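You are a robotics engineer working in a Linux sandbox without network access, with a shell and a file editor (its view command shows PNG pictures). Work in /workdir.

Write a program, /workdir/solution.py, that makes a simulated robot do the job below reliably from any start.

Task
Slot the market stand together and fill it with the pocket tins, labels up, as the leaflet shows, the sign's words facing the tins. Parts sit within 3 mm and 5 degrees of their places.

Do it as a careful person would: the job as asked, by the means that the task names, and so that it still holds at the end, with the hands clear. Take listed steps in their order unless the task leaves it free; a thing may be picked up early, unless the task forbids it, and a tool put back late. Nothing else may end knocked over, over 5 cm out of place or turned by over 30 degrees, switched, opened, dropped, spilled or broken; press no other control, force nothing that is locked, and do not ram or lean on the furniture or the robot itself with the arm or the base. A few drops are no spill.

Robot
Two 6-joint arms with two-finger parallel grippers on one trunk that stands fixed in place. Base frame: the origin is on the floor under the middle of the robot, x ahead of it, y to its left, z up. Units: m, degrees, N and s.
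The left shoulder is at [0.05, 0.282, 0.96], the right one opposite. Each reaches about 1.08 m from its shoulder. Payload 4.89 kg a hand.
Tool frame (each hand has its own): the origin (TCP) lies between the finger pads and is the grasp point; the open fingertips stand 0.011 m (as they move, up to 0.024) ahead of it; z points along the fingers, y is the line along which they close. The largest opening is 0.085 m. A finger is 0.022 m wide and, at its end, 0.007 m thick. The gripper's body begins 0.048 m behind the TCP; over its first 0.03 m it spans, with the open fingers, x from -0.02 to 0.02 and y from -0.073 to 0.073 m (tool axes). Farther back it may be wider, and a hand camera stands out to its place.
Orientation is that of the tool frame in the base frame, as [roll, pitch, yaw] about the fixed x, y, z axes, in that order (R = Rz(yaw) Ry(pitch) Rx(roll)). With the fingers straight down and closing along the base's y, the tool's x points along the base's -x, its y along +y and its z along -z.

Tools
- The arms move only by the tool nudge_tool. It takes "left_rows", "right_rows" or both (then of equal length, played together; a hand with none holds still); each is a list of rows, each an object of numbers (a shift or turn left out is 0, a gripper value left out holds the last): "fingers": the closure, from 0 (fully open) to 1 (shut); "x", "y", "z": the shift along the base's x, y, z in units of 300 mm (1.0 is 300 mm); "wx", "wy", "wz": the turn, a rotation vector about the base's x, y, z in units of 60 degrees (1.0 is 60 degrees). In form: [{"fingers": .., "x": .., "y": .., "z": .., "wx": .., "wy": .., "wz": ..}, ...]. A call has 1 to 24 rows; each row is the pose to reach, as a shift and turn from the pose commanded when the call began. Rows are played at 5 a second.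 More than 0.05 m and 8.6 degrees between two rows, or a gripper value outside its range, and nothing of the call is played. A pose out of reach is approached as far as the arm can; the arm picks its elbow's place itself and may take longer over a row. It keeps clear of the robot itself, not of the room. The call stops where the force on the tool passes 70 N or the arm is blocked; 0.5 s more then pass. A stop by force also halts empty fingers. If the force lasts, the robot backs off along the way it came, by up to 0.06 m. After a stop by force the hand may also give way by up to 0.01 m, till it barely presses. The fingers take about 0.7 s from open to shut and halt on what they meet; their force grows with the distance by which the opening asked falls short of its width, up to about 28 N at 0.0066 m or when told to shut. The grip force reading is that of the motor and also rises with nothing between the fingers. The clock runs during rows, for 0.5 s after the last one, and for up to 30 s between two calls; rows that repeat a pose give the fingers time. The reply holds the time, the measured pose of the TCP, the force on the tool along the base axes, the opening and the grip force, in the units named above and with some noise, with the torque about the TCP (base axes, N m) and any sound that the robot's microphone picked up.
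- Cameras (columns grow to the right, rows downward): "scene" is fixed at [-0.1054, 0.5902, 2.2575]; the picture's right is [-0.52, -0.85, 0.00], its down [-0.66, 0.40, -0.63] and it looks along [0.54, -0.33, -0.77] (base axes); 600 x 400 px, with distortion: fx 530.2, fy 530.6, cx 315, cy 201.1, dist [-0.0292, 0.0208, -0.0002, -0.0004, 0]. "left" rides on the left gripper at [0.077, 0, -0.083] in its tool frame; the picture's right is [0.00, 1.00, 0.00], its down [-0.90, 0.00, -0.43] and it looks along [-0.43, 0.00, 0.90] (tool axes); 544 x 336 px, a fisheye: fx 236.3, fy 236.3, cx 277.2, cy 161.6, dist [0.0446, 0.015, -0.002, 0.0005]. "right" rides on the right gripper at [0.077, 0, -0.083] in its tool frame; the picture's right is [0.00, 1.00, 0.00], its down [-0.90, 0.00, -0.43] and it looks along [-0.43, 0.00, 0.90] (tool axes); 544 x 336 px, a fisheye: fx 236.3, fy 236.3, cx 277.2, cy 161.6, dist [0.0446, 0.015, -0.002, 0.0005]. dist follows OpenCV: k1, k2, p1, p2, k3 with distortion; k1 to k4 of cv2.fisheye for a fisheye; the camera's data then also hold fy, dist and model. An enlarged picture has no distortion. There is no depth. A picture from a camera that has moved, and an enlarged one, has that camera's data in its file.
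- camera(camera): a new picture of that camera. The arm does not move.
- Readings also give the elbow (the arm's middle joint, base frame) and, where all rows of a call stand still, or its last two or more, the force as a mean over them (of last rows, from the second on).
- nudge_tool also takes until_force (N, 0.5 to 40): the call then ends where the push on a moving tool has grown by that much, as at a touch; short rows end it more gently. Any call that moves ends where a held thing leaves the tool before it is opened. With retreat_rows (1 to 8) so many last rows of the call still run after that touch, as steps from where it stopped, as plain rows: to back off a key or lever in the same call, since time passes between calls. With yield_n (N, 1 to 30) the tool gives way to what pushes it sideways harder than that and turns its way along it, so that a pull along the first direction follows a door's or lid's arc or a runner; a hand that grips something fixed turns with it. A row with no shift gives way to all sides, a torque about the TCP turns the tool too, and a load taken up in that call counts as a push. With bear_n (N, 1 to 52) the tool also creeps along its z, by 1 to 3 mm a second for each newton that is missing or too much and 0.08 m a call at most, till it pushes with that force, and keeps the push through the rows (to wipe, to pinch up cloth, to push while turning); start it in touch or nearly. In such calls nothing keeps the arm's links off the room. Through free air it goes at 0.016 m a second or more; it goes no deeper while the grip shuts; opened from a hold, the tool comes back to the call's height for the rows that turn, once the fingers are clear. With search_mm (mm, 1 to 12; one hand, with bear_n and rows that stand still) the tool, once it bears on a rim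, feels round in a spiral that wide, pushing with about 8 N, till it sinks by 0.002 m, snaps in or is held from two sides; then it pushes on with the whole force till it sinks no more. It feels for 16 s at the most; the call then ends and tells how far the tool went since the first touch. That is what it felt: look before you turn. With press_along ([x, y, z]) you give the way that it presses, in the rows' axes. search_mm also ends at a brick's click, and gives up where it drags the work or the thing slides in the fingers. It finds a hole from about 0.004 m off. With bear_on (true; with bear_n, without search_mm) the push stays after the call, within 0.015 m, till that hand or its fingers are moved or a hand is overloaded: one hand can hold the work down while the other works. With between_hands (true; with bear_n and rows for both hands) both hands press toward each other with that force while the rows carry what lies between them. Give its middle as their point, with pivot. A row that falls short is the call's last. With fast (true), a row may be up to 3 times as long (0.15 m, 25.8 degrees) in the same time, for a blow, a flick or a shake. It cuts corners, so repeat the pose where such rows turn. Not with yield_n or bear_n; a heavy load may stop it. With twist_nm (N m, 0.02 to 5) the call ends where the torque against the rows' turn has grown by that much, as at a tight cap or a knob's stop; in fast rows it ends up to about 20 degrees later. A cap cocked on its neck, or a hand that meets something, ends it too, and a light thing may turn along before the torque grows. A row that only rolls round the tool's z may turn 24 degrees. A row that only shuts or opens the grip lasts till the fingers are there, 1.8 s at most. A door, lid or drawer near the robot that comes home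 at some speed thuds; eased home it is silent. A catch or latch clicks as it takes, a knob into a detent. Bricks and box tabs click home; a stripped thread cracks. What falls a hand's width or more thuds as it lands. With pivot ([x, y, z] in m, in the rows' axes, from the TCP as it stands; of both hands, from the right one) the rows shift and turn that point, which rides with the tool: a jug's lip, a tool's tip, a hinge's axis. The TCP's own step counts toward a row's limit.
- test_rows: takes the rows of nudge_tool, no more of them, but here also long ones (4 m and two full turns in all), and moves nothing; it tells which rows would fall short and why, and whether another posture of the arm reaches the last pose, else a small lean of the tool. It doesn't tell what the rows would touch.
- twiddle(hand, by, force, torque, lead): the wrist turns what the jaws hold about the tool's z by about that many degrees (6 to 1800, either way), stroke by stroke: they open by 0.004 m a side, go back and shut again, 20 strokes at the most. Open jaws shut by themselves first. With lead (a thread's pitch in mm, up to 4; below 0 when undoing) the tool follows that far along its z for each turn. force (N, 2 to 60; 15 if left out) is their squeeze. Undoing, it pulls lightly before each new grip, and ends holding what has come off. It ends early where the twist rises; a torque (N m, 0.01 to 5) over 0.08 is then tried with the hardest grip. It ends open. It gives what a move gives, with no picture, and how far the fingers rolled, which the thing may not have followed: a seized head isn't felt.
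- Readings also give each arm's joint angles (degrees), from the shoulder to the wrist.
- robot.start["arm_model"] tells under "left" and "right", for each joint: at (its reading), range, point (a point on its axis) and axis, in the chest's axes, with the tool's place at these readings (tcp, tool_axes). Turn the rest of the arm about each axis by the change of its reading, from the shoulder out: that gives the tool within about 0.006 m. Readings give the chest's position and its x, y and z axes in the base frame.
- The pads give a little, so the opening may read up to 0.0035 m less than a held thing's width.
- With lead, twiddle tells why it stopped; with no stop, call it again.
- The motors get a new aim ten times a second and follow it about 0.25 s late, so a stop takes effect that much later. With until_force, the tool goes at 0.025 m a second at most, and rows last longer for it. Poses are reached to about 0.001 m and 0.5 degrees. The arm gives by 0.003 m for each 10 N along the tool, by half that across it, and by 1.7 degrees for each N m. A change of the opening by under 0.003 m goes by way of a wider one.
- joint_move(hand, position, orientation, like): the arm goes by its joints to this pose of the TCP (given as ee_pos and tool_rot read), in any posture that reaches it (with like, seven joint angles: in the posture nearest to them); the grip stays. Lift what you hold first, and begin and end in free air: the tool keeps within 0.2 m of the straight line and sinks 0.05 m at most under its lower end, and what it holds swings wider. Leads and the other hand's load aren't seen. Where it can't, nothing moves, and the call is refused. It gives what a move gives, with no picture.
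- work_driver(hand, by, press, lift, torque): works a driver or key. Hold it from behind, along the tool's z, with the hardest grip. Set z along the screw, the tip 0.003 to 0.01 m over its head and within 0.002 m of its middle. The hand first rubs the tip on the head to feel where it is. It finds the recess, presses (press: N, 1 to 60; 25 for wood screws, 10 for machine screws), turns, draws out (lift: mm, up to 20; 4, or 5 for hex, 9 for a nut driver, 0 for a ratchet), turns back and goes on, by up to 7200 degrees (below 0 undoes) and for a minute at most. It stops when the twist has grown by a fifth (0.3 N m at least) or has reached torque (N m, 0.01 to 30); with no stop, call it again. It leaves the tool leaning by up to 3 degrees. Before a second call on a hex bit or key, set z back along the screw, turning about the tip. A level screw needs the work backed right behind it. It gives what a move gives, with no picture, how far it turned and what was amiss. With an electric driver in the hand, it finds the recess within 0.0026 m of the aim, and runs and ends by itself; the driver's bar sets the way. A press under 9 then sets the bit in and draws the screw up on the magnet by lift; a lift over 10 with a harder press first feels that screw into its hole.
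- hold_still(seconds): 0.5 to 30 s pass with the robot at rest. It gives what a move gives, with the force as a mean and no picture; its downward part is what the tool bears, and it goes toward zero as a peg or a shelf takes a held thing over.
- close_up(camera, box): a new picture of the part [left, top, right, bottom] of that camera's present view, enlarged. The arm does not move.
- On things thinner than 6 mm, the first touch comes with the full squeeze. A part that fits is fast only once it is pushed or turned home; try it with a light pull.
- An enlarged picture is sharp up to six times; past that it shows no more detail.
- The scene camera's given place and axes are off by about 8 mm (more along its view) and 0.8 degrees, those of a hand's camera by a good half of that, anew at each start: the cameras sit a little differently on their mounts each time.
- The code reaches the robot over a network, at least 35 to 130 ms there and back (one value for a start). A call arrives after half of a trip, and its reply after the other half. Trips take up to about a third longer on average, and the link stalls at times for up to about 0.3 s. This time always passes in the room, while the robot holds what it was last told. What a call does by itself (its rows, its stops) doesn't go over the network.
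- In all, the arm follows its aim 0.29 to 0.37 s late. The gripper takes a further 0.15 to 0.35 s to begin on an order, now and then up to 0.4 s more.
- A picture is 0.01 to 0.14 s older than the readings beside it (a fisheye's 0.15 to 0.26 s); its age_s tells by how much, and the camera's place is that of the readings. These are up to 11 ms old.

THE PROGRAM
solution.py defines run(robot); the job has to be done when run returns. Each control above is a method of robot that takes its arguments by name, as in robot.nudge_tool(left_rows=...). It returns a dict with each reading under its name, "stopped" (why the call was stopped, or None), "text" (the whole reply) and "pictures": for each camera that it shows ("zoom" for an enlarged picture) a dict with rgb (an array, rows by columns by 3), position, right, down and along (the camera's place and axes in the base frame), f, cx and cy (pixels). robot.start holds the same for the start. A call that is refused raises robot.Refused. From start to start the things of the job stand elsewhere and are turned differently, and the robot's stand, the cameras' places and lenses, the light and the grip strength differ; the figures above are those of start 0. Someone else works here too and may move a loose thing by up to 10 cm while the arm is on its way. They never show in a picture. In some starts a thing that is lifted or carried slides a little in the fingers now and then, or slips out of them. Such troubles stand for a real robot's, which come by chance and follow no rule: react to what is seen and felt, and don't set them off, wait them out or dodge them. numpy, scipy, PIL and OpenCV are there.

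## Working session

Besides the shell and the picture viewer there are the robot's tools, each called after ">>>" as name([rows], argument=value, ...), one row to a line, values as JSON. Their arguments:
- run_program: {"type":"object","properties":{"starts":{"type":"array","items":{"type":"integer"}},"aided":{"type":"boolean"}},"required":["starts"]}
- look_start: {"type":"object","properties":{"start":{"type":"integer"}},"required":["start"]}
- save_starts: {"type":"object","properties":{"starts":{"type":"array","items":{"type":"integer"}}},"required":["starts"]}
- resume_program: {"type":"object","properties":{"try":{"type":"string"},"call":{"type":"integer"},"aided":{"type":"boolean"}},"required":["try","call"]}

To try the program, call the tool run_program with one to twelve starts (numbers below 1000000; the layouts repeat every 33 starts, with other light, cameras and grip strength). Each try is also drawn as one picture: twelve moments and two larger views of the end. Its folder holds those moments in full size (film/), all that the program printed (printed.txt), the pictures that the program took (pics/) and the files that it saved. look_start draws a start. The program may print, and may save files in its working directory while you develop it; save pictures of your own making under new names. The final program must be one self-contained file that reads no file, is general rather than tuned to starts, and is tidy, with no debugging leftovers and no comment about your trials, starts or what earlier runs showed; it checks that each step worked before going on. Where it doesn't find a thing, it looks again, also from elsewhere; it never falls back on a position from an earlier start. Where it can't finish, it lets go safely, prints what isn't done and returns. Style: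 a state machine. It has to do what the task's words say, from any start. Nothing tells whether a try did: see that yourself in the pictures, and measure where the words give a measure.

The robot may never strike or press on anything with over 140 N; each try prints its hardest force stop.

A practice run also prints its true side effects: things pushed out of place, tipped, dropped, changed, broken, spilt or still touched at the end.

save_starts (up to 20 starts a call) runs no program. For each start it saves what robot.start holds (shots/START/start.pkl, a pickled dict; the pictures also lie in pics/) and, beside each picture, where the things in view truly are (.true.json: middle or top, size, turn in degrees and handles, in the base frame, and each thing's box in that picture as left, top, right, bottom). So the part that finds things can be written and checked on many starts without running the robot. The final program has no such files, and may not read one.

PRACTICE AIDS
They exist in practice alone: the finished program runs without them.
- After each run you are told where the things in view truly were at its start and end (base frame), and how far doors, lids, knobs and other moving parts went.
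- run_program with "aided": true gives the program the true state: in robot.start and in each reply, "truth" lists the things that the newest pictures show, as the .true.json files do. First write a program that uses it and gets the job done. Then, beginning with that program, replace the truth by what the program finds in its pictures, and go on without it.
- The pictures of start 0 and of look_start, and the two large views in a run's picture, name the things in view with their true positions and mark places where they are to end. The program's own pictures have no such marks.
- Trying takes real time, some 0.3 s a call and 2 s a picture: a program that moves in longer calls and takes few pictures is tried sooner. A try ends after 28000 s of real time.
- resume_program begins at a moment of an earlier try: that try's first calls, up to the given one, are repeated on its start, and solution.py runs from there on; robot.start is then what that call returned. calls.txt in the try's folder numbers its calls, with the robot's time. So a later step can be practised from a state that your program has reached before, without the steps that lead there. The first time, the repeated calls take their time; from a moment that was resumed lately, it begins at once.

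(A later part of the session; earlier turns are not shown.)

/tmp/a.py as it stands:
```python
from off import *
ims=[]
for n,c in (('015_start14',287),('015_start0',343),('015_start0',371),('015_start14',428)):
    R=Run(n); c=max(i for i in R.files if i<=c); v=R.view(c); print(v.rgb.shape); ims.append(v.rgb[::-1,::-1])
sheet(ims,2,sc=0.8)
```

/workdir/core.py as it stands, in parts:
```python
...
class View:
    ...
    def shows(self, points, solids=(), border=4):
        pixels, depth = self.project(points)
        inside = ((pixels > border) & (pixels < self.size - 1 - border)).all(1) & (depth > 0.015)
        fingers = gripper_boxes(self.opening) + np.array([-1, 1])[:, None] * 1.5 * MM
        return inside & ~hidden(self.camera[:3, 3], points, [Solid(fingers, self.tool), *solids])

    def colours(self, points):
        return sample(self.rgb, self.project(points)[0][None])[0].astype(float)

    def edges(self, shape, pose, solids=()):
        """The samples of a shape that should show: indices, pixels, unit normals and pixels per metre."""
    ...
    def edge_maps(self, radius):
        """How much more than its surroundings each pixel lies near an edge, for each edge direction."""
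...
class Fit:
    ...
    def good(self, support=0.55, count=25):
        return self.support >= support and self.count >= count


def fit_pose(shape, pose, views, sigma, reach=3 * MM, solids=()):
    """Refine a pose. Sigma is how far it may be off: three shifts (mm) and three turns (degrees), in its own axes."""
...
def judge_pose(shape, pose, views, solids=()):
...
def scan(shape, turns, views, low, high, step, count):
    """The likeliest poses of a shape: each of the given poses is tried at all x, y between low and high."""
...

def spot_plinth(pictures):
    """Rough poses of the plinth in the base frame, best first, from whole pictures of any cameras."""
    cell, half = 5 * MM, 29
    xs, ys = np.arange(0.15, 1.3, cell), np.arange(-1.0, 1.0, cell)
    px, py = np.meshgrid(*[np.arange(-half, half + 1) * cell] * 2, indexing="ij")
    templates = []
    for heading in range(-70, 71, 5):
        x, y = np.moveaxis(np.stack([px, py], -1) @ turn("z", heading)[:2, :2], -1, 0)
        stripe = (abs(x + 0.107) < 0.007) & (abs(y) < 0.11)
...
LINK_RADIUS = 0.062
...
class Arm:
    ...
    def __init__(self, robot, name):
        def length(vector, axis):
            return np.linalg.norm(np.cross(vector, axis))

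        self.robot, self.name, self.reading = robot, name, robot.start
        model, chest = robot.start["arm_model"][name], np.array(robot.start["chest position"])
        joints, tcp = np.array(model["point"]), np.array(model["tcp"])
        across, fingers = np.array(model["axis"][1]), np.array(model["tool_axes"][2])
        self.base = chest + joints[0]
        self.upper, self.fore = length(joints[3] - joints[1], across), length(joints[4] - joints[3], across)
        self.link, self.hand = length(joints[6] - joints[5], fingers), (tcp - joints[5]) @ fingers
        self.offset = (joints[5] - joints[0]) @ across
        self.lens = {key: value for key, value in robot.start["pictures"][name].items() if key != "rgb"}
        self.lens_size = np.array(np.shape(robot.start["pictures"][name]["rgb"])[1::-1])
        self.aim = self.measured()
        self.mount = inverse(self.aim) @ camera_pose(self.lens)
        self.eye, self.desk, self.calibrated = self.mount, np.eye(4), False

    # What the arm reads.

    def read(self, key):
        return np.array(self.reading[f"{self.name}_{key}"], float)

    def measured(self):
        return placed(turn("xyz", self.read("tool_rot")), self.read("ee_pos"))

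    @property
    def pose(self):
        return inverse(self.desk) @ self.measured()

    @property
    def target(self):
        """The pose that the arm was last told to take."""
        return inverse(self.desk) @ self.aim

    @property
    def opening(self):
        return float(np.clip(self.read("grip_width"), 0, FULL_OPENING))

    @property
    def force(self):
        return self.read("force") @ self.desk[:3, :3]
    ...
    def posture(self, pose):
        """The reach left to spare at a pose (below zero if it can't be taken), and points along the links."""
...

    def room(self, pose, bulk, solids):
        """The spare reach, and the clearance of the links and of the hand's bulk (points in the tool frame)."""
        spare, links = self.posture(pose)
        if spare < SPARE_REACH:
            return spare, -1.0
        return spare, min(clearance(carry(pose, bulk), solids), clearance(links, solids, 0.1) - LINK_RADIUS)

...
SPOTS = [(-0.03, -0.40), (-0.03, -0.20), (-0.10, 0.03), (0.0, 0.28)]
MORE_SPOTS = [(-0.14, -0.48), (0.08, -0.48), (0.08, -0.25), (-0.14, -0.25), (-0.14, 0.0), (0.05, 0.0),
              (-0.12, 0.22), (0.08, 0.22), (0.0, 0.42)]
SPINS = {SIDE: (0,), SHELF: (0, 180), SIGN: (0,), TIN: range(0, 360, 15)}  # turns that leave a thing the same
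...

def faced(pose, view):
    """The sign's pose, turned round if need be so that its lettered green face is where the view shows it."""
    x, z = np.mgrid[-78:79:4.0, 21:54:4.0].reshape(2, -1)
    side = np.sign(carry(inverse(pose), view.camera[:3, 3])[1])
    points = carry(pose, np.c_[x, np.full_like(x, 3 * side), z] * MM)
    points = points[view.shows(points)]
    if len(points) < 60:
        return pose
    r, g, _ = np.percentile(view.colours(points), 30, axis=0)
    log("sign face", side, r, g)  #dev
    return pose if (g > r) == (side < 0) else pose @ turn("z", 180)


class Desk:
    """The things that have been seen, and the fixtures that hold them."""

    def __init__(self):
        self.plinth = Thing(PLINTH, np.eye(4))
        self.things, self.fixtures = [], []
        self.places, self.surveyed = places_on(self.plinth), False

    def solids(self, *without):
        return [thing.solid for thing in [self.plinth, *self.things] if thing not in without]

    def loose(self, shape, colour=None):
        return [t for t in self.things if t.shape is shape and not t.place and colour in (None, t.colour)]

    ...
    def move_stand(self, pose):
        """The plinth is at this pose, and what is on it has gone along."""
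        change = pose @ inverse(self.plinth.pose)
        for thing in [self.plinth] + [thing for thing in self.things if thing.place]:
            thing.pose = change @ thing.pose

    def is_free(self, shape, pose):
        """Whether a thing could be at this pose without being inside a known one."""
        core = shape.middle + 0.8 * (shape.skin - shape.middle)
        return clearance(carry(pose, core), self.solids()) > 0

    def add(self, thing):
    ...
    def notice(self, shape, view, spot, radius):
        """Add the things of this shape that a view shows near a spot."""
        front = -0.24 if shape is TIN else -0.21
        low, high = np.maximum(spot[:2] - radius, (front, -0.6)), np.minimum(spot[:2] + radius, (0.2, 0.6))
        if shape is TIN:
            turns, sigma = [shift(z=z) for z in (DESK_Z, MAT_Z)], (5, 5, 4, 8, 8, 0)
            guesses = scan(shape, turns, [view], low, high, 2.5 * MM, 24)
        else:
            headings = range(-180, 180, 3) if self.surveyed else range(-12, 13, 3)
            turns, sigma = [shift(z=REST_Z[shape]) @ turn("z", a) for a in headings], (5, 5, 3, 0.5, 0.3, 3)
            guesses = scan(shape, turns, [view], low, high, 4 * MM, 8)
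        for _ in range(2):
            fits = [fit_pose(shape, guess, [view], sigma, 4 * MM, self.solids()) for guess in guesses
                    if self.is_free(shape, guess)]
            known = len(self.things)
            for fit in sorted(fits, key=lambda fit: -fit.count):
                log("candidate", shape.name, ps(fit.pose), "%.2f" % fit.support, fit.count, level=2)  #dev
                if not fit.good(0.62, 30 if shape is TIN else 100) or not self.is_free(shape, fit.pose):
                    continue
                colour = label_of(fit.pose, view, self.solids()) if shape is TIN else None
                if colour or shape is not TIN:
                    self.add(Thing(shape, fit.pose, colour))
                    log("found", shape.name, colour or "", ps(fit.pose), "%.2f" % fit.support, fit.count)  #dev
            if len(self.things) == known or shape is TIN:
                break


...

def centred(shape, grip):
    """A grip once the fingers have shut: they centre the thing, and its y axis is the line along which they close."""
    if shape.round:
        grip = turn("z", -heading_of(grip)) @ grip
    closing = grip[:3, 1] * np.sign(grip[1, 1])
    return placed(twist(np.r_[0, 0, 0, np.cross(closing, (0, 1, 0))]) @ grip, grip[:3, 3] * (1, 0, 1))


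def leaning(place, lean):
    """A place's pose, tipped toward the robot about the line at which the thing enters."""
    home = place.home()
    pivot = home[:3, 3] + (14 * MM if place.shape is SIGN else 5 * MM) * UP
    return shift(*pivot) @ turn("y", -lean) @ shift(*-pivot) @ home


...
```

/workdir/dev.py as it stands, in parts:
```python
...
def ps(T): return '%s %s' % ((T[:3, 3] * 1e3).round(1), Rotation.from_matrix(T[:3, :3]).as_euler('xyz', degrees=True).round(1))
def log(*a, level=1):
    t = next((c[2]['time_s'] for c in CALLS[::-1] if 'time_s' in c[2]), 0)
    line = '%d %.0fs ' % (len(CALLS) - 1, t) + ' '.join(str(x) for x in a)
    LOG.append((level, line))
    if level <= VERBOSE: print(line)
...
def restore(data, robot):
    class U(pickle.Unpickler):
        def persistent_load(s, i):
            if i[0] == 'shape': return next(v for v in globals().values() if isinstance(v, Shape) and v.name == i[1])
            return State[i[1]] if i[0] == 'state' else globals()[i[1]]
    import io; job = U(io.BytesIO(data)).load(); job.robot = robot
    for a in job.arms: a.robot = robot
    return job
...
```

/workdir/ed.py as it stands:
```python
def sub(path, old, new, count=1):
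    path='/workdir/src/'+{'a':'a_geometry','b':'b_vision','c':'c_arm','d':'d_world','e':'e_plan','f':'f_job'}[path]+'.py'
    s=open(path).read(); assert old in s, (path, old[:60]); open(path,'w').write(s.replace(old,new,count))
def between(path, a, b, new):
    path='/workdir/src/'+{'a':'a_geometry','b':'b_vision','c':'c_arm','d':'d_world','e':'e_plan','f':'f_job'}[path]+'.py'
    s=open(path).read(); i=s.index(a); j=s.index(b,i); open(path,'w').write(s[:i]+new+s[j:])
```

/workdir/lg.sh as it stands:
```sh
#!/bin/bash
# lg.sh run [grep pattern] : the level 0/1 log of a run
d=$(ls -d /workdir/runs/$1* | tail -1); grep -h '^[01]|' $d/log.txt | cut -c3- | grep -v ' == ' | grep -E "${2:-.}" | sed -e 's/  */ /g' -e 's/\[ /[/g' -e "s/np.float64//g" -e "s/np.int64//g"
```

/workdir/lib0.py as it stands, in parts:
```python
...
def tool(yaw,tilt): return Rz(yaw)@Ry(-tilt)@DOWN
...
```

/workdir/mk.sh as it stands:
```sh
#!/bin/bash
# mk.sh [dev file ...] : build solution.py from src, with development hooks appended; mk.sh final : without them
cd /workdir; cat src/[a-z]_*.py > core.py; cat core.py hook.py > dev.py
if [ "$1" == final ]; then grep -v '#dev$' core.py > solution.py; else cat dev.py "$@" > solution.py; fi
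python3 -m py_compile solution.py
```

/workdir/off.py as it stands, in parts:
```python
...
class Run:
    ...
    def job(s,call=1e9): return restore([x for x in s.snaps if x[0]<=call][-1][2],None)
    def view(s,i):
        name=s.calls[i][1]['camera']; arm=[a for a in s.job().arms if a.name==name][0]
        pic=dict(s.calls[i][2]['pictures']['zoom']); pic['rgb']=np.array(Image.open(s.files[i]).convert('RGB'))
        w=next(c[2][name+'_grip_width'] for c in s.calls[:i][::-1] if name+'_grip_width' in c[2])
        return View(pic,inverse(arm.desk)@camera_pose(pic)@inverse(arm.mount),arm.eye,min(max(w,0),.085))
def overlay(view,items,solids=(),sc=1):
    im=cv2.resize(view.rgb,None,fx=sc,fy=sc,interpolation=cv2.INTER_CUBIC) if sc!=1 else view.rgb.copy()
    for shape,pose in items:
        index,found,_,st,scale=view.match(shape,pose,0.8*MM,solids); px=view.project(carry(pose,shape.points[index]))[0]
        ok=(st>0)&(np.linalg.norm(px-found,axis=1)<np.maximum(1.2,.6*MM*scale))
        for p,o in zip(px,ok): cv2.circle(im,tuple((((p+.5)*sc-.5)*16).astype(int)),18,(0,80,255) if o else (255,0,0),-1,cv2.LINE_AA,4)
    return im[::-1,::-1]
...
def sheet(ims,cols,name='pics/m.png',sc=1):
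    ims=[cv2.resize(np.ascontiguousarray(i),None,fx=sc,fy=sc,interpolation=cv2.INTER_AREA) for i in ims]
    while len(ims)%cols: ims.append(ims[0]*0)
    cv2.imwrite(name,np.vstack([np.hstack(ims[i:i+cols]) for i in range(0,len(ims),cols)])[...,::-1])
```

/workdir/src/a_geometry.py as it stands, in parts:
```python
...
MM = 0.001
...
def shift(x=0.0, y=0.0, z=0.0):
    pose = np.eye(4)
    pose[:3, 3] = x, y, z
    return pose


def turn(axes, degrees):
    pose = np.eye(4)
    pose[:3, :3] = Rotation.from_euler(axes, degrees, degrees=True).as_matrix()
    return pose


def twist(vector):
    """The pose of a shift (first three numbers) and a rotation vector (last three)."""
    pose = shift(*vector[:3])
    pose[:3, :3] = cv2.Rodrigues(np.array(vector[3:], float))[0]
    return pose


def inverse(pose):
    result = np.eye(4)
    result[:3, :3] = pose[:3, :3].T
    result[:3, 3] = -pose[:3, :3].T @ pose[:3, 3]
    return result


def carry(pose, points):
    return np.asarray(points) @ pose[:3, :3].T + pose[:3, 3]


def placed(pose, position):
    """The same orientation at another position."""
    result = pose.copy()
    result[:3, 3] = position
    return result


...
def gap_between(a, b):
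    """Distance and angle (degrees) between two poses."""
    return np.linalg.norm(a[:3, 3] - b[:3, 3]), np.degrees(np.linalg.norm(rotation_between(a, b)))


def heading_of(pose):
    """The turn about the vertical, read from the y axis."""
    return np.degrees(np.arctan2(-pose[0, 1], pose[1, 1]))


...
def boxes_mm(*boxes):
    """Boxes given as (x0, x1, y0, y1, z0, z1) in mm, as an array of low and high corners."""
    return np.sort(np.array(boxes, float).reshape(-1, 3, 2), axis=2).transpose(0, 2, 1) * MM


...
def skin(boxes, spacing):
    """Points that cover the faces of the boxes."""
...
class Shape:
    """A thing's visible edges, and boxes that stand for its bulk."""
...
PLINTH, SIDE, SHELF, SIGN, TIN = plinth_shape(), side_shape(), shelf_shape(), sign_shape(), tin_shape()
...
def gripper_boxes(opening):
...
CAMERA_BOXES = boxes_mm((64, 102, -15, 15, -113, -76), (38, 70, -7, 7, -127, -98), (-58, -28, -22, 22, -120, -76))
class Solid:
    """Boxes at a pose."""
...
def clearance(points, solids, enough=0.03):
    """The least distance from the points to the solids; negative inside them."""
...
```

View /workdir/pics/m.png

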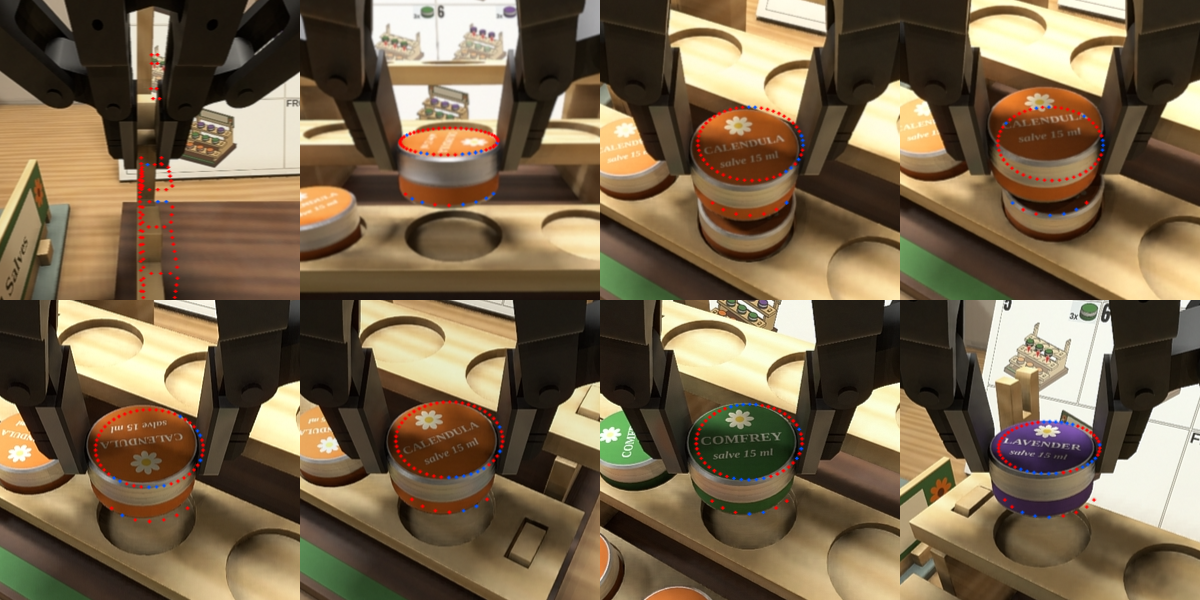

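```bash
cd /workdir; cat > py.sh <<'E'
#!/bin/bash
cd /workdir; PYTHONPATH=/workdir:$PYTHONPATH python3 "$@"
E
chmod +x py.sh; ./py.sh /tmp/a.py; nproc
```

```text
(544, 544, 3)
(544, 544, 3)
(544, 544, 3)
(544, 544, 3)
2
```

View /workdir/pics/m.png

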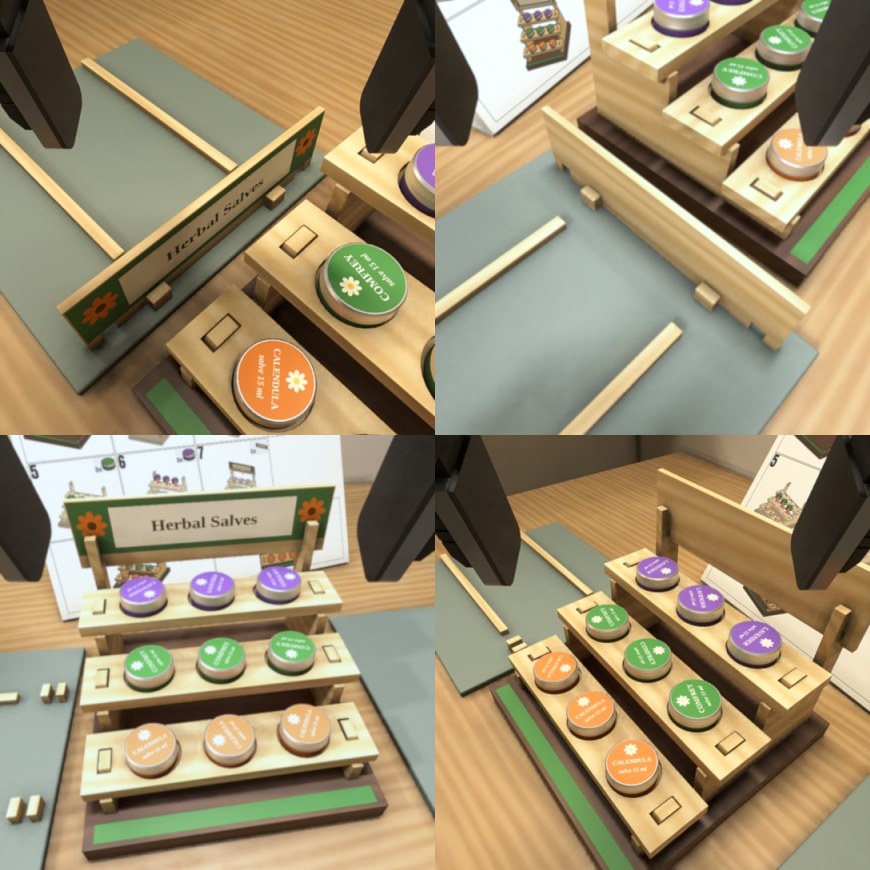

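```bash
cd /workdir; cat > /tmp/a.py <<'E'
from off import *
for n in ('015_start22','015_start3','015_start0','015_start10','015_start14','015_start28'):
    R=Run(n); print(n)
    for (c,st,_),(c2,_,_) in zip(R.snaps,R.snaps[1:]):
        if st!='ALIGN': continue
        j=R.job(c); j=restore([x for x in R.snaps if x[0]==c and x[1]=='ALIGN'][0][2],None)
        if j.looks: continue
        i=min(i for i in R.files if i>c); v=R.view(i); th=j.thing
        pose=v.tool@inverse(j.grip); th.pose=pose
        fits=[fit_pose(th.shape,pose@shift(y=y*MM),[v],(3,1.5,3,.3,4,.3),1.2*MM,j.desk.solids(th)) for y in (-2,-1,0,1,2)]
        f=max(fits,key=lambda f:f.count)
        d=inverse(v.tool)@f.pose; d0=inverse(j.grip)
        print(' ',c,j.arm.name,th.shape.name,'tool-frame shift',((d-d0)[:3,3]*1e3).round(1),'%.2f'%f.support,f.count,'w %.1f'%(v.opening*1e3))
E
./py.sh /tmp/a.py
```

```text
015_start22
  70 right side tool-frame shift [ 0.1  2.6 -1.1] 0.92 157 w 9.1
  87 right side tool-frame shift [ 0.8  2.5 -1.6] 0.90 161 w 9.2
  107 left shelf tool-frame shift [-0.1 -0.5  0.1] 0.97 141 w 52.1
  125 left shelf tool-frame shift [-0.1 -0.5  0.2] 0.94 147 w 52.1
  143 left shelf tool-frame shift [ 0.9 -0.3 -0.5] 0.92 147 w 52.0
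  160 left tin tool-frame shift [-0.3 -0.3  0.6] 0.73 41 w 39.6
  197 right tin tool-frame shift [-0.   1.1  0.1] 0.40 20 w 39.7
  213 right tin tool-frame shift [0.7 2.5 0.1] 0.69 33 w 39.6
  228 right tin tool-frame shift [ 0.9  2.6 -0.3] 1.00 48 w 40.1
  243 right tin tool-frame shift [ 0.1  2.6 -0. ] 0.98 47 w 39.6
  258 right tin tool-frame shift [-0.   2.6  0.5] 1.00 48 w 39.7
  273 right tin tool-frame shift [-0.2  2.6 -0.2] 0.92 46 w 39.7
  288 right tin tool-frame shift [ 0.9  2.3 -0.8] 0.94 46 w 39.7
  303 right tin tool-frame shift [ 1.4  2.6 -1.1] 1.00 48 w 39.4
  320 left sign tool-frame shift [ 1.  -0.4 -0.4] 1.00 45 w 5.9
015_start3
  40 right side tool-frame shift [-1.6  2.2  1.4] 0.62 92 w 8.6
  59 right side tool-frame shift [ 0.6  1.9 -1.2] 0.84 125 w 9.1
  84 left shelf tool-frame shift [1.1 0.3 1.3] 0.96 147 w 52.1
  103 left shelf tool-frame shift [0.5 0.2 0.8] 0.94 155 w 52.0
  123 left shelf tool-frame shift [-0.2 -2.2  0.6] 0.32 52 w 52.2
  143 left tin tool-frame shift [0.1 0.4 0.7] 0.78 42 w 39.7
  159 left tin tool-frame shift [-0.8  0.4  2. ] 0.50 27 w 39.4
  206 right tin tool-frame shift [ 2.1  2.  -1. ] 0.79 38 w 39.5
015_start0
  40 right side tool-frame shift [ 0.1 -0.9 -0.7] 0.88 97 w 9.1
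  57 right side tool-frame shift [ 0.2 -0.8 -0.6] 0.88 104 w 8.9
  124 left shelf tool-frame shift [0.2 0.3 0.2] 0.93 115 w 51.9
  145 left shelf tool-frame shift [0.3 0.3 0.1] 0.93 129 w 52.0
  164 left shelf tool-frame shift [0.9 0.4 0.1] 0.89 133 w 52.4
  181 left tin tool-frame shift [-0.1  0.3  0. ] 0.69 38 w 40.3
  198 left tin tool-frame shift [0.2 0.2 0.5] 0.70 39 w 40.1
  235 right tin tool-frame shift [-1.2 -1.3  0.7] 0.78 39 w 39.4
  251 right tin tool-frame shift [-0.9 -1.  -0.3] 0.90 47 w 39.8
  268 right tin tool-frame shift [-0.6 -0.8  0.2] 0.96 50 w 39.5
  283 right tin tool-frame shift [-1.2 -1.1 -0.4] 0.90 47 w 40.1
  301 right tin tool-frame shift [-0.3 -1.2  0.2] 0.92 48 w 39.5
  317 right tin tool-frame shift [-0.7 -1.1 -0.2] 0.98 53 w 40.1
  333 right tin tool-frame shift [ 0.1 -1.  -0.3] 1.00 52 w 40.0
  352 left sign tool-frame shift [-0.6  2.4 -0.6] 1.00 61 w 5.9
  381 left tin tool-frame shift [ 0.7  0.4 -0.9] 0.59 33 w 39.7
015_start10
  40 right side tool-frame shift [-0.2 -1.  -1.7] 0.87 98 w 9.4
  69 right side tool-frame shift [ 1.  -1.2 -0.8] 0.81 105 w 8.8
  113 left shelf tool-frame shift [ 0.5  0.3 -0.2] 0.96 139 w 51.9
  131 left shelf tool-frame shift [ 0.4  0.3 -1.5] 0.95 148 w 51.7
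  148 left shelf tool-frame shift [ 0.2  0.6 -1. ] 0.90 130 w 52.1
  162 left shelf tool-frame shift [ 0.5  0.4 -0.9] 0.86 121 w 52.0
  177 left shelf tool-frame shift [ 0.   0.1 -0.8] 0.91 122 w 52.0
  194 left tin tool-frame shift [-0.8  0.4  0.7] 0.72 39 w 39.8
  222 right tin tool-frame shift [-0.3 -0.6  0.3] 0.83 43 w 39.7
  237 right tin tool-frame shift [-0.3 -0.7  0.5] 0.79 41 w 39.9
  252 right tin tool-frame shift [ 0.1 -0.7  0.4] 0.96 52 w 39.9
  267 right tin tool-frame shift [-0.3 -0.6  0.8] 0.92 48 w 39.6
  282 right tin tool-frame shift [-0.3 -0.6  0.2] 0.93 50 w 40.1
  297 right tin tool-frame shift [-1.  -0.7  1.2] 0.88 49 w 40.1
  312 right tin tool-frame shift [-0.2 -0.5  0.7] 0.98 56 w 40.0
  328 right tin tool-frame shift [ 1.  -0.7  1.1] 1.00 54 w 39.5
  347 left sign tool-frame shift [ 0.6 -0.  -2.2] 1.00 49 w 6.1
015_start14
  29 right side tool-frame shift [0.4 0.4 0.6] 0.88 117 w 8.7
  52 right side tool-frame shift [0.3 0.1 0.5] 0.84 111 w 8.9
  70 right shelf tool-frame shift [ 0.2  0.  -0.1] 0.96 134 w 52.0
  87 right shelf tool-frame shift [ 0.4  0.1 -0.2] 0.96 134 w 52.1
  105 right shelf tool-frame shift [ 0.6  0.  -0.1] 0.96 135 w 52.1
  122 right tin tool-frame shift [0.5 0.  1.2] 0.69 38 w 39.5
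  137 right tin tool-frame shift [ 0.2 -0.1 -0.4] 0.67 37 w 39.4
  153 right tin tool-frame shift [ 2.7  0.  -0.1] 0.81 46 w 39.9
  182 right tin tool-frame shift [-0.2 -0.   0.4] 0.98 54 w 40.0
  214 right tin tool-frame shift [ 0.3 -0.   0.4] 0.95 52 w 39.5
  233 right tin tool-frame shift [1.8 0.1 1.2] 1.00 56 w 40.0
  248 right tin tool-frame shift [ 0.6  0.1 -0.1] 1.00 55 w 39.6
  263 right tin tool-frame shift [0.2 0.2 0.1] 0.98 54 w 39.6
  279 right tin tool-frame shift [-0.  -0.  -0.1] 0.98 54 w 40.0
  295 right sign tool-frame shift [-1.4  0.2  0.8] 0.91 32 w 5.8
  390 right sign tool-frame shift [-0.5  0.1  0.6] 0.85 28 w 5.8
  413 right sign tool-frame shift [-1.4  0.2  0.8] 0.91 32 w 5.9
015_start28
  41 right side tool-frame shift [-1.1  1.   0.3] 0.85 69 w 8.7
  58 right side tool-frame shift [-0.   0.9  0.7] 0.91 110 w 8.7
  78 left shelf tool-frame shift [ 0.4 -0.1  0.1] 0.97 142 w 52.4
  98 left shelf tool-frame shift [ 0.8 -0.1  0.2] 0.93 174 w 51.8
  116 left shelf tool-frame shift [ 0.9 -0.3 -0.3] 0.95 97 w 52.0
  133 left tin tool-frame shift [ 0.1 -0.2  0.4] 0.76 42 w 40.2
  148 left tin tool-frame shift [-1.  -0.   2.5] 0.78 25 w 40.1
  184 right tin tool-frame shift [-0.1  1.1  0.3] 0.80 41 w 39.9
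  201 right tin tool-frame shift [-1.5  0.9  0.8] 0.96 52 w 39.6
  218 right tin tool-frame shift [0.2 0.9 0.1] 0.98 50 w 39.5
  234 right tin tool-frame shift [0.1 0.9 0.6] 0.90 47 w 40.0
  250 right tin tool-frame shift [-1.1  0.9  1.6] 0.78 42 w 40.0
  265 right tin tool-frame shift [-0.7  0.9  0.5] 0.98 53 w 39.7
  280 right tin tool-frame shift [-0.2  1.  -0.3] 0.98 53 w 40.3
  298 left sign tool-frame shift [ 0.5  0.  -1.4] 0.96 45 w 5.9
```

```bash
cd /workdir; for r in 22 3 0 10 28 14; do echo start $r; ./lg.sh 015_start$r 'calibration|desk|plinth \(' | cut -c1-140; done
```

```text
start 22
3 13s left plinth ('[3.7 -5.3 3.2] [-0.1 -0.1 0.2]', (0.98), (312))
6 23s right plinth ('[-6.6 9. -5.9] [0.1 -0.1 -0.5]', (1.0), (316))
8 27s right plinth ('[-11. 5.5 -5.8] [0. -0. -0.5]', (0.98), (312))
10 31s right plinth ('[-10.6 0.7 -5.7] [0.1 0.1 -0.5]', (1.0), (300))
12 35s right plinth ('[-8.8 7. -6.9] [0.2 0.1 -0.4]', (1.0), (317))
12 35s right calibration [-3.1 5.3 -3.2] [0. -0.2 0. ] residual 0.15
12 35s right desk [838. 3. 762.5] [0. 0. -0.5]
15 43s left plinth ('[-4.2 -3.5 0. ] [-0.2 0. -0. ]', (1.0), (303))
17 47s left plinth ('[-0.8 0. -0.6] [-0. -0.1 -0. ]', (0.99), (313))
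19 50s left plinth ('[-1.6 4.9 -0.1] [-0. -0. -0.]', (0.96), (304))
21 55s left plinth ('[-1. 0.2 1.9] [-0.2 -0. -0. ]', (0.97), (311))
21 55s left calibration [-0.4 -4.1 -2.4] [0.1 -0.1 0.3] residual 0.14
21 55s left desk [837.7 1.3 763.2] [0. 0. -0.2]
start 3
3 13s left plinth ('[-7.4 -3.2 31. ] [-0.3 0.1 -0.3]', (0.98), (314))
5 18s left plinth ('[-1.4 -3.8 -0.4] [-0.2 0.2 0. ]', (1.0), (303))
7 22s left plinth ('[-0.3 -0.1 -0.8] [-0.2 0. 0. ]', (0.99), (314))
9 25s left plinth ('[-2.5 3.1 -0.4] [-0.2 -0.1 -0. ]', (0.93), (294))
11 29s left plinth ('[-1.5 0.6 0.3] [-0.2 0.1 -0.1]', (0.95), (303))
11 29s left calibration [-2.2 -3.8 1.4] [0.1 -0. 0.3] residual 0.20
11 29s left desk [838.1 1.1 762.3] [0. 0. -0.6]
14 38s right plinth ('[-9. -0.3 -3.9] [0. 0. 0.5]', (0.99), (315))
16 41s right plinth ('[-5.8 -2.6 -3.8] [-0. 0. 0.4]', (1.0), (314))
18 45s right plinth ('[-2.4 -1.1 -3.8] [-0. 0.1 0.5]', (1.0), (306))
20 49s right plinth ('[-5.4 -2.1 -4.8] [-0. 0.1 0.5]', (0.97), (310))
20 49s right calibration [4.3 2. 0.1] [-0.1 -0.2 0.2] residual 0.14
20 49s right desk [837.2 3.5 763.1] [0. 0. -0.1]
start 0
3 13s left plinth ('[-6. 5.1 13.2] [0. -0.1 0.1]', (0.96), (306))
5 18s left plinth ('[7.4 -0.3 -0.3] [-0.1 -0.1 0. ]', (1.0), (319))
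7 21s left plinth ('[0. -0.8 0.4] [0.1 -0.1 -0. ]', (0.98), (309))
9 25s left plinth ('[-4.8 -6.9 -0.1] [0.1 0.1 -0. ]', (0.94), (298))
11 29s left plinth ('[-3.4 1.3 -3.7] [0. -0. 0.1]', (0.96), (308))
11 29s left calibration [-3.2 2.3 12.3] [0. -0.3 0.2] residual 0.19
11 29s left desk [837.6 2.3 762.7] [0. 0. -0.2]
14 37s right plinth ('[3.8 -9.3 -3.1] [-0.3 0.3 0. ]', (1.0), (314))
16 40s right plinth ('[4.8 -10.6 -2.6] [-0.5 -0.1 0. ]', (1.0), (314))
18 44s right plinth ('[6.1 -11.4 -2.8] [-0.2 -0.4 0. ]', (0.99), (318))
20 48s right plinth ('[1.8 -12.2 -4.1] [-0.5 -0. -0.1]', (0.96), (307))
20 48s right calibration [-0.8 -2.4 7.7] [-0.1 0.3 0.4] residual 0.16
20 48s right desk [839.6 0.7 762.5] [0. 0. -0.1]
start 10
3 14s right plinth ('[11.3 -0.9 3.1] [-0.2 0.1 -0.2]', (1.0), (319))
5 20s right plinth ('[-3.8 -2.3 -0.5] [-0.1 0.2 0. ]', (1.0), (318))
7 23s right plinth ('[-0.3 0.9 -0.1] [-0.2 0. 0. ]', (0.92), (292))
9 27s right plinth ('[-0.8 5. 0.8] [-0.1 -0.2 -0. ]', (1.0), (304))
11 31s right plinth ('[-0.7 0.3 1.5] [-0.2 0.1 -0. ]', (0.99), (318))
11 31s right calibration [0.1 -3.8 -1.5] [-0.1 0.6 -0.6] residual 0.17
11 31s right desk [886.3 -48.4 762.9] [0. 0. 0.6]
14 40s left plinth ('[-1.6 2.7 -9.4] [0.1 0.1 0.2]', (0.97), (301))
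16 43s left plinth ('[-2. 2.8 -9.2] [-0.1 0.2 0.1]', (0.93), (294))
18 47s left plinth ('[-1.5 2.6 -9.1] [-0.2 0. 0.1]', (1.0), (320))
20 51s left plinth ('[0.2 1.1 -8.8] [-0.1 0.3 0.1]', (0.99), (316))
20 51s left calibration [-1.6 3.1 -8. ] [-0.1 0.3 -0.1] residual 0.17
20 51s left desk [888.9 -47.7 762.6] [0. 0. 0.1]
start 28
3 13s right plinth ('[1. 8.4 3.2] [0.2 0. 0.2]', (0.99), (318))
6 24s left plinth ('[-6.2 -2. -1.2] [0.5 0.2 -0.4]', (1.0), (302))
8 28s left plinth ('[-5. -4.3 -0.9] [0.1 0.6 -0.5]', (0.97), (306))
10 31s left plinth ('[-2.7 -5. -0.9] [-0.5 0.5 -0.6]', (0.99), (316))
12 35s left plinth ('[-5. -4.5 -1.5] [0.1 0.6 -0.6]', (1.0), (319))
12 35s left calibration [1.5 -2.6 -0.6] [-0.7 0.2 0. ] residual 0.13
12 35s left desk [887.6 1.1 763.2] [0. 0. -0.2]
15 44s right plinth ('[-0.6 -2. 0.1] [-0. -0.2 -0. ]', (1.0), (320))
17 47s right plinth ('[-0. -0.4 0.3] [0. -0. 0.]', (0.94), (296))
19 51s right plinth ('[-1.3 1.2 0.5] [0.1 0.1 0. ]', (0.99), (297))
21 55s right plinth ('[-0.8 -0.6 0.7] [0. 0. 0.1]', (0.95), (303))
21 55s right calibration [1.6 -2.4 1.2] [0. -0.2 0.1] residual 0.14
21 55s right desk [889.2 2.9 761.3] [0. 0. 0.]
start 14
3 15s right plinth ('[-10. 7.9 -0.3] [0.2 0. -0.8]', (0.96), (307))
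5 21s right plinth ('[-1.4 0.1 -0.4] [0.1 -0.2 0. ]', (1.0), (315))
7 24s right plinth ('[-2.1 -0.3 -0.3] [-0. -0.2 -0.1]', (0.99), (312))
9 28s right plinth ('[-1. 0.7 -0.4] [0. 0.2 -0. ]', (1.0), (320))
11 32s right plinth ('[-0. 0.8 0.1] [0.4 0.3 0.2]', (0.96), (308))
11 32s right calibration [0.2 1.4 -3.1] [0. 0. -0.7] residual 0.16
11 32s right desk [627.8 -556. 762.7] [0. 0. -45.1]
```

```bash
cd /workdir; cat > /tmp/e.py <<'E'
from ed import *
between('b','def scan(','    scores = np.zeros','''def scan(shape, turns, views, low, high, step, count, plane=np.eye(3)[:2]):
    """The likeliest poses of a shape: each of the given poses is tried at all shifts in a plane from low to high."""
    xs, ys = np.arange(low[0], high[0] + step, step), np.arange(low[1], high[1] + step, step)
    grid = np.stack(np.meshgrid(xs, ys, indexing="ij"), -1).reshape(-1, 2) @ plane
''')
E
./py.sh /tmp/e.py; ./mk.sh
cat > t_hand.py <<'E'
from off import *
import time,sys
rng=np.random.default_rng(0)
def cases():
  for n in ('015_start22','015_start3','015_start0','015_start10','015_start14','015_start28'):
    R=Run(n)
    for c,st,data in R.snaps:
        if st!='ALIGN': continue
        j=restore(data,None)
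        if j.looks: continue
        i=min(i for i in R.files if i>c); v=R.view(i); th=j.thing
        pose=v.tool@inverse(j.grip); th.pose=pose; S=j.desk.solids(th)
        f=max([fit_pose(th.shape,pose@shift(y=y*MM),[v],(3,1.5,3,.3,4,.3),1.2*MM,S) for y in (-2,-1,0,1,2)],key=lambda f:f.count)
        if f.support>0.68 and (th.shape is not TIN or rng.random()<.4): yield n,c,th.shape,v,f.pose,S
def find(shape,expected,v,S,ys):
    sigma=(3,.5,3,.3,4,.3); tool=v.tool
    fit=fit_pose(shape,expected,[v],sigma,1.2*MM,S)
    grip=inverse(expected)@tool
    guesses=[]
    for y in ys:
        turns=[tool@shift(y=y*MM)@turn('y',s)@inverse(grip) for s in range(-30,31,3)]
        guesses+=scan(shape,turns,[v],(-.015,-.033),(.015,.009),1.5*MM,N,expected[:3,[0,2]].T)
    other=max((fit_pose(shape,g,[v],sigma,2*MM,S) for g in guesses),key=lambda f:f.count*f.support)
    return other if other.support>fit.support+.1 else fit
N=int(sys.argv[1]); res={}
for n,c,shape,v,true,S in cases():
    for k in range(2):
        big=shape in(SIDE,SIGN); dz=rng.uniform(0,25 if big else 7)*MM; dx=rng.normal(0,1.5)*MM; sw=rng.normal(0,7); dy=rng.uniform(-.5,.5)*MM
        exp=shift(dx,0,dz)@v.tool@shift(y=dy)@turn('y',sw)@inverse(v.tool)@true
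        t=time.time(); f=find(shape,exp,v,S,(0,)); t=time.time()-t
        d,a=gap_between(f.pose,true); ok=d<2*MM and a<(6 if shape is TIN else 1.5); res.setdefault(shape.name,[]).append(ok)
        if not ok: print(n,c,shape.name,'dz %.0f sw %.0f'%(dz*1e3,sw),'err',ps(inverse(true)@f.pose),'%.2f'%f.support,f.count,'true %.2f'%judge_pose(shape,true,[v],S).support,'t %.1f'%t)
print({k:(sum(v),len(v)) for k,v in res.items()})
E
./py.sh t_hand.py 8
```

```text
015_start22 70 side dz 16 sw 4 err [-2.2 -0.1  0.3] [-0.   0.9 -0. ] 0.87 146 true 0.92 t 0.6
015_start22 70 side dz 20 sw 9 err [-25.5  -0.   29. ] [-0.2 39.3  0.1] 0.87 137 true 0.92 t 0.6
015_start22 87 side dz 14 sw -4 err [-3.8 -0.2  1.3] [-0.1  4.2  0.1] 0.86 152 true 0.90 t 0.5
015_start22 213 tin dz 2 sw 13 err [-3.  -0.6  5.2] [-0.1 -1.9  0. ] 0.67 32 true 0.69 t 0.3
015_start22 320 sign dz 24 sw 0 err [13.   1.6 11.9] [-0.  -0.1 -0.1] 0.35 19 true 1.00 t 0.4
015_start0 40 side dz 1 sw -16 err [-1.7 -0.1 -1.4] [-0.1  2.8 -0.1] 0.82 93 true 0.88 t 0.5
015_start0 124 shelf dz 2 sw -1 err [-2.4 -1.8  4.2] [-0.   0.8  0.1] 0.48 59 true 0.93 t 0.5
015_start0 145 shelf dz 6 sw 7 err [ 2.1 -0.3 -2. ] [-0.  -1.   0.2] 0.64 93 true 0.93 t 0.5
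015_start0 164 shelf dz 4 sw 9 err [-3.7 -3.9  0.1] [-0.  11.2  0. ] 0.40 27 true 0.89 t 0.4
015_start0 352 sign dz 6 sw -1 err [0.9 0.1 6.8] [ 0.  -1.4  0.1] 1.00 59 true 1.00 t 0.5
015_start0 352 sign dz 4 sw -3 err [2.2 0.1 5.6] [ 0.1 -2.5  0.1] 0.98 62 true 1.00 t 0.4
015_start10 40 side dz 2 sw 8 err [-9.4 -0.  -3.3] [-0.   9.1 -0. ] 0.63 71 true 0.87 t 0.5
015_start10 69 side dz 19 sw -9 err [ 5.7 -0.1 -0.3] [-0.1 -6.4  0.1] 0.74 96 true 0.81 t 0.5
015_start10 131 shelf dz 5 sw 1 err [-8.8  2.3  2.1] [-0.   0.7 -0.2] 0.62 88 true 0.95 t 0.5
015_start10 347 sign dz 24 sw -0 err [-40.8   4.  -45.9] [-0.6 30.7 -0.7] 0.23 22 true 1.00 t 0.4
015_start10 347 sign dz 23 sw 10 err [-12.4   1.3 -34.5] [ 0.2 18.7  0.7] 0.95 38 true 1.00 t 0.3
015_start14 295 sign dz 21 sw 8 err [ 5.8  0.1 -5.8] [ 0.  -5.2 -0. ] 1.00 30 true 0.91 t 0.4
015_start14 295 sign dz 17 sw 1 err [ 0.9 -1.1 18.3] [-0.2 -2.7  0. ] 0.73 16 true 0.91 t 0.5
015_start14 390 sign dz 23 sw -4 err [ 9.4 -0.3 -2. ] [-0.1 -4.1  0.1] 0.93 28 true 0.85 t 0.4
015_start14 390 sign dz 2 sw -3 err [-6.7  0.2  2.2] [ 0.   1.3 -0.1] 0.90 28 true 0.85 t 0.4
015_start14 413 sign dz 23 sw 1 err [ 4.1  0.5 -2. ] [ 0.3 -4.1 -0.1] 1.00 30 true 0.91 t 0.4
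015_start14 413 sign dz 25 sw 3 err [ 5.9  0.4 -1.8] [ 0.2 -5.2 -0.1] 1.00 26 true 0.91 t 0.4
015_start28 41 side dz 14 sw 8 err [-1.8  0.1 -0.8] [0.1 2.2 0. ] 0.77 67 true 0.85 t 0.5
015_start28 98 shelf dz 4 sw -2 err [-15.5   2.7   4.8] [-0.   0.6 -0.2] 0.49 83 true 0.93 t 0.5
015_start28 98 shelf dz 2 sw -7 err [ 5.4  1.1 -2.5] [ 0.  -0.7 -0.3] 0.53 110 true 0.93 t 0.5
015_start28 116 shelf dz 1 sw 4 err [20.4  1.2 -1.2] [-0.1  0.9  0.1] 0.69 62 true 0.95 t 0.4
015_start28 116 shelf dz 6 sw 10 err [ 9.9 -1.6 -0.1] [ 0.3  0.2 -0.4] 0.61 62 true 0.95 t 0.4
015_start28 148 tin dz 6 sw 3 err [-0.7 -0.3  6.6] [-0.   2.4 -0. ] 0.00 9 true 0.78 t 0.3
015_start28 298 sign dz 11 sw 9 err [-6.9  0.9 -1.9] [ 0.1 10.2  0.4] 0.81 22 true 0.96 t 0.4
015_start28 298 sign dz 24 sw 2 err [-19.9   4.7 -36.2] [-0.3 25.5 -0.7] 0.34 24 true 0.96 t 0.4
{'side': (np.int64(15), 22), 'shelf': (np.int64(30), 38), 'tin': (np.int64(38), 40), 'sign': (np.int64(1), 14)}
```

```bash
cd /workdir; cat > /tmp/e.py <<'E'
from ed import *
# --- vision: registering a view
sub('b','def spot_plinth(','''def register(view, things, solids, slack):
    """Correct a view's own pose, which may be off by slack, by known things in it; tells whether they show."""
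    samples = []
    for thing in things:
        index, axes = view.edges(thing.shape, thing.pose, solids)[0], thing.pose[:3, :3].T
        samples += zip(carry(thing.pose, thing.shape.points[index]), thing.shape.tangents[index] @ axes,
                       np.zeros((len(index), 3)))
    if len(samples) < 40:
        return False
    scene = Shape("scene", samples, boxes_mm((0, 1, 0, 1, -99, -98)))
    guesses = scan(scene, [np.eye(4)], [view], (-slack, -slack), (slack, slack), 1.5 * MM, 3, view.camera[:3, :2].T)
    sigma = (slack / MM,) * 3 + (50 * slack,) * 3
    fit = max((fit_pose(scene, guess, [view], sigma, 2 * MM) for guess in [np.eye(4), *guesses]), key=lambda fit: fit.count)
    log("register", ps(fit.pose), "%.2f" % fit.support, fit.count)  #dev
    if fit.good():
        view.camera, view.tool = inverse(fit.pose) @ view.camera, inverse(fit.pose) @ view.tool
    return fit.good()


def spot_plinth(''')
# --- arm: pad offset
sub('c','''        self.eye, self.desk, self.calibrated = self.mount, np.eye(4), False
''','''        self.eye, self.desk, self.calibrated = self.mount, np.eye(4), False
        self.pad_offset = None  # how far along the tool's y the camera sees the middle between the pads
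''')
sub('c','''    def room(self, pose''','''    @property
    def solids(self):
        """The hand and, roughly, the links, where they now are."""
        links = self.posture(self.pose)[1]
        boxes = [] if links is None else [Solid(np.stack([links - LINK_RADIUS, links + LINK_RADIUS], 1))]
        return [Solid(np.vstack([gripper_boxes(self.opening), CAMERA_BOXES]), self.pose), *boxes]

    def room(self, pose''')
# --- world
between('d','def faced(','class Desk','''def faced(pose, view, solids=()):
    """The sign's pose, turned round if need be so that its lettered face, bordered in green, is where the view shows it."""
    x, z = np.mgrid[-110:111:2.0, 16:61:2.0].reshape(2, -1)
    eye = carry(inverse(pose), view.camera[:3, 3])
    points = carry(pose, np.c_[x, np.full_like(x, np.copysign(3, eye[1])), z] * MM)
    points = points[view.shows(points, solids)]
    if len(points) < 600 or abs(eye[1]) < 0.2 * np.linalg.norm(eye):
        return pose
    r, g, _ = view.colours(points).T
    log("sign face", np.sign(eye[1]), "%.2f" % np.mean(g > r), len(points))  #dev
    return pose if (np.mean(g > r) > 0.1) == (eye[1] < 0) else pose @ turn("z", 180)


''')
sub('d','''        core = shape.middle + 0.8 * (shape.skin - shape.middle)
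        return clearance(carry(pose, core), self.solids()) > 0
''','''        shrink = 7 * MM if shape.round else 3 * MM
        reach = np.ptp(shape.skin, axis=0) / 2
        core = shape.middle + np.maximum(1 - shrink / reach, 0) * (shape.skin - shape.middle)
        return clearance(carry(pose, core), self.solids()) > 0
''')
sub('d','''MORE_SPOTS = [(-0.14, -0.48), (0.08, -0.48), (0.08, -0.25), (-0.14, -0.25), (-0.14, 0.0), (0.05, 0.0),
              (-0.12, 0.22), (0.08, 0.22), (0.0, 0.42)]''','''MORE_SPOTS = [(0.04, -0.25), (-0.14, -0.25), (-0.14, -0.48), (0.08, -0.48), (-0.14, 0.0), (0.05, 0.0),
              (-0.12, 0.22), (0.08, 0.22), (0.0, 0.42)]''')
sub('d','''    def loose(self''','''    @property
    def stand(self):
        return [self.plinth] + [thing for thing in self.things if thing.place]

    def loose(self''')
sub('d','''        for thing in [self.plinth] + [thing for thing in self.things if thing.place]:
            thing.pose = change''','''        for thing in self.stand:
            thing.pose = change''')
sub('d','''            guesses = scan(shape, turns, [view], low, high, 2.5 * MM, 24)
''','''            guesses = scan(shape, turns, [view], low, high, 2.5 * MM, 24)
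            for base in self.stand if self.surveyed else ():
                outline = base.outline(0.01)
                if base.shape in (PLINTH, SHELF) and (outline[:, :2].min(0) < high).all() and (outline[:, :2].max(0) > low).all():
                    turns = [shift(z=carry(base.pose, base.shape.skin)[:, 2].max() - depth) for depth in (0, 5 * MM)]
                    guesses += scan(shape, turns, [view], outline[:, :2].min(0), outline[:, :2].max(0), 2.5 * MM, 6)
''')
# --- plan
between('e','def centred(','def leaning','''def centred(shape, grip, pad_offset):
    """A grip once the fingers have shut: they centre the thing, and its y axis is the line along which they close."""
    if shape.round:
        grip = turn("z", -heading_of(grip)) @ grip
    closing = grip[:3, 1] * np.sign(grip[1, 1])
    grip = placed(twist(np.r_[0, 0, 0, np.cross(closing, (0, 1, 0))]) @ grip, grip[:3, 3] * (1, 0, 1))
    return grip @ shift(y=-pad_offset)


def find_in_hand(shape, grip, views, solids, pads_known):
    """The fit of a held thing, which may have slid down or swivelled between the pads."""
    tool, sigma = views[0].tool, (3, 0.5, 3, 0.3, 4, 0.3)
    tools = [tool @ shift(y=y * MM) for y in ((0,) if pads_known else range(-3, 4))]
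    fit = max((fit_pose(shape, at @ inverse(grip), views, sigma, 1.2 * MM, solids) for at in tools), key=lambda fit: fit.count)
    if fit.support > 0.8:
        return fit
    drop, fits = 0.01 + 0.3 * np.ptp(shape.skin[:, 2]), []
    for at, swivels in itertools.product(tools[1::2] or tools, np.arange(-33, 34, 2.5).reshape(9, 3)):
        turns = [at @ turn("y", swivel) @ inverse(grip) for swivel in swivels]
        guesses = scan(shape, turns, views, (-0.01, -drop), (0.01, 0.008), 1.5 * MM, 3, fit.pose[:3, [0, 2]].T)
        fits += [fit_pose(shape, guess, views, sigma, 2.5 * MM, solids) for guess in guesses]
    other = max(fits, key=lambda fit: fit.count * fit.support, default=fit)
    return other if other.support > fit.support + 0.1 and other.count > fit.count else fit


''')
E
./py.sh /tmp/e.py; ./mk.sh
cat > /tmp/p.py <<'E'
s=open('/workdir/t_hand.py').read()
i=s.index('def find('); j=s.index('N=int')
s=s[:i]+"def find(shape,expected,v,S,ys): return find_in_hand(shape,inverse(expected)@v.tool,[v],S,True)\n"+s[j:]
s=s.replace("if f.support>0.68 and","if th.shape in (SHELF,TIN) and f.support>0.68 and")
open('/workdir/t_hand.py','w').write(s)
E
python3 /tmp/p.py; ./py.sh t_hand.py 8
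```

```text
015_start0 124 shelf dz 0 sw -3 err [ 1.4  2.3 -0.5] [ 0.  -3.9  0.2] 0.30 39 true 0.93 t 2.1
015_start10 131 shelf dz 1 sw 2 err [ 5.5 -1.9 -1.7] [ 0.1 -0.6  0.1] 0.48 93 true 0.95 t 2.3
015_start10 131 shelf dz 3 sw 4 err [-9.  -2.7  2.4] [-0.   0.6 -0.1] 0.59 79 true 0.95 t 2.5
015_start14 87 shelf dz 6 sw -8 err [ 6.9  5.1 17.7] [ 0.   0.1 -0.1] 0.34 40 true 0.96 t 2.7
015_start28 116 shelf dz 5 sw 4 err [-1.3 -1.4  3.8] [ 0.  4. -0.] 0.85 11 true 0.95 t 0.0
{'shelf': (np.int64(33), 38), 'tin': (np.int64(36), 36)}
```

```bash
cd /workdir; cat > /tmp/a.py <<'E'
from off import *
R=Run('015_start10'); c=131
j=restore([x for x in R.snaps if x[0]==c and x[1]=='ALIGN'][0][2],None)
i=min(i for i in R.files if i>c); v=R.view(i); th=j.thing
pose=v.tool@inverse(j.grip); th.pose=pose; S=j.desk.solids(th)
f=max([fit_pose(th.shape,pose@shift(y=y*MM),[v],(3,1.5,3,.3,4,.3),1.2*MM,S) for y in (-2,-1,0,1,2)],key=lambda f:f.count)
print(f.support,f.count)
for g in scan(SHELF,[f.pose],[v],(-.01,-.013),(.01,.008),1.5*MM,5,f.pose[:3,[0,2]].T):
    ff=fit_pose(SHELF,g,[v],(3,.5,3,.3,4,.3),2.5*MM,S); print(ps(inverse(f.pose)@g),'->',ps(inverse(f.pose)@ff.pose),ff.support)
for r in (1.2,2.5):
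    ff=fit_pose(SHELF,f.pose,[v],(3,.5,3,.3,4,.3),r*MM,S); print(ps(inverse(f.pose)@ff.pose),ff.support)
m=v.edge_maps(2)
sheet([overlay(v,[(SHELF,f.pose)],S),np.dstack([np.clip(m.max(0)*255,0,255).astype(np.uint8)[::-1,::-1]]*3)],2)
E
./py.sh /tmp/a.py
```

```text
0.9487179487179487 148
[-1.   0.   0.5] [0. 0. 0.] -> [-0.1  0.  -0. ] [ 0.   0.1 -0. ] 0.9419354838709677
[-0.  0.  0.] [0. 0. 0.] 0.9548387096774194
[-0.1  0.  -0. ] [ 0.1  0.1 -0. ] 0.9483870967741935
```

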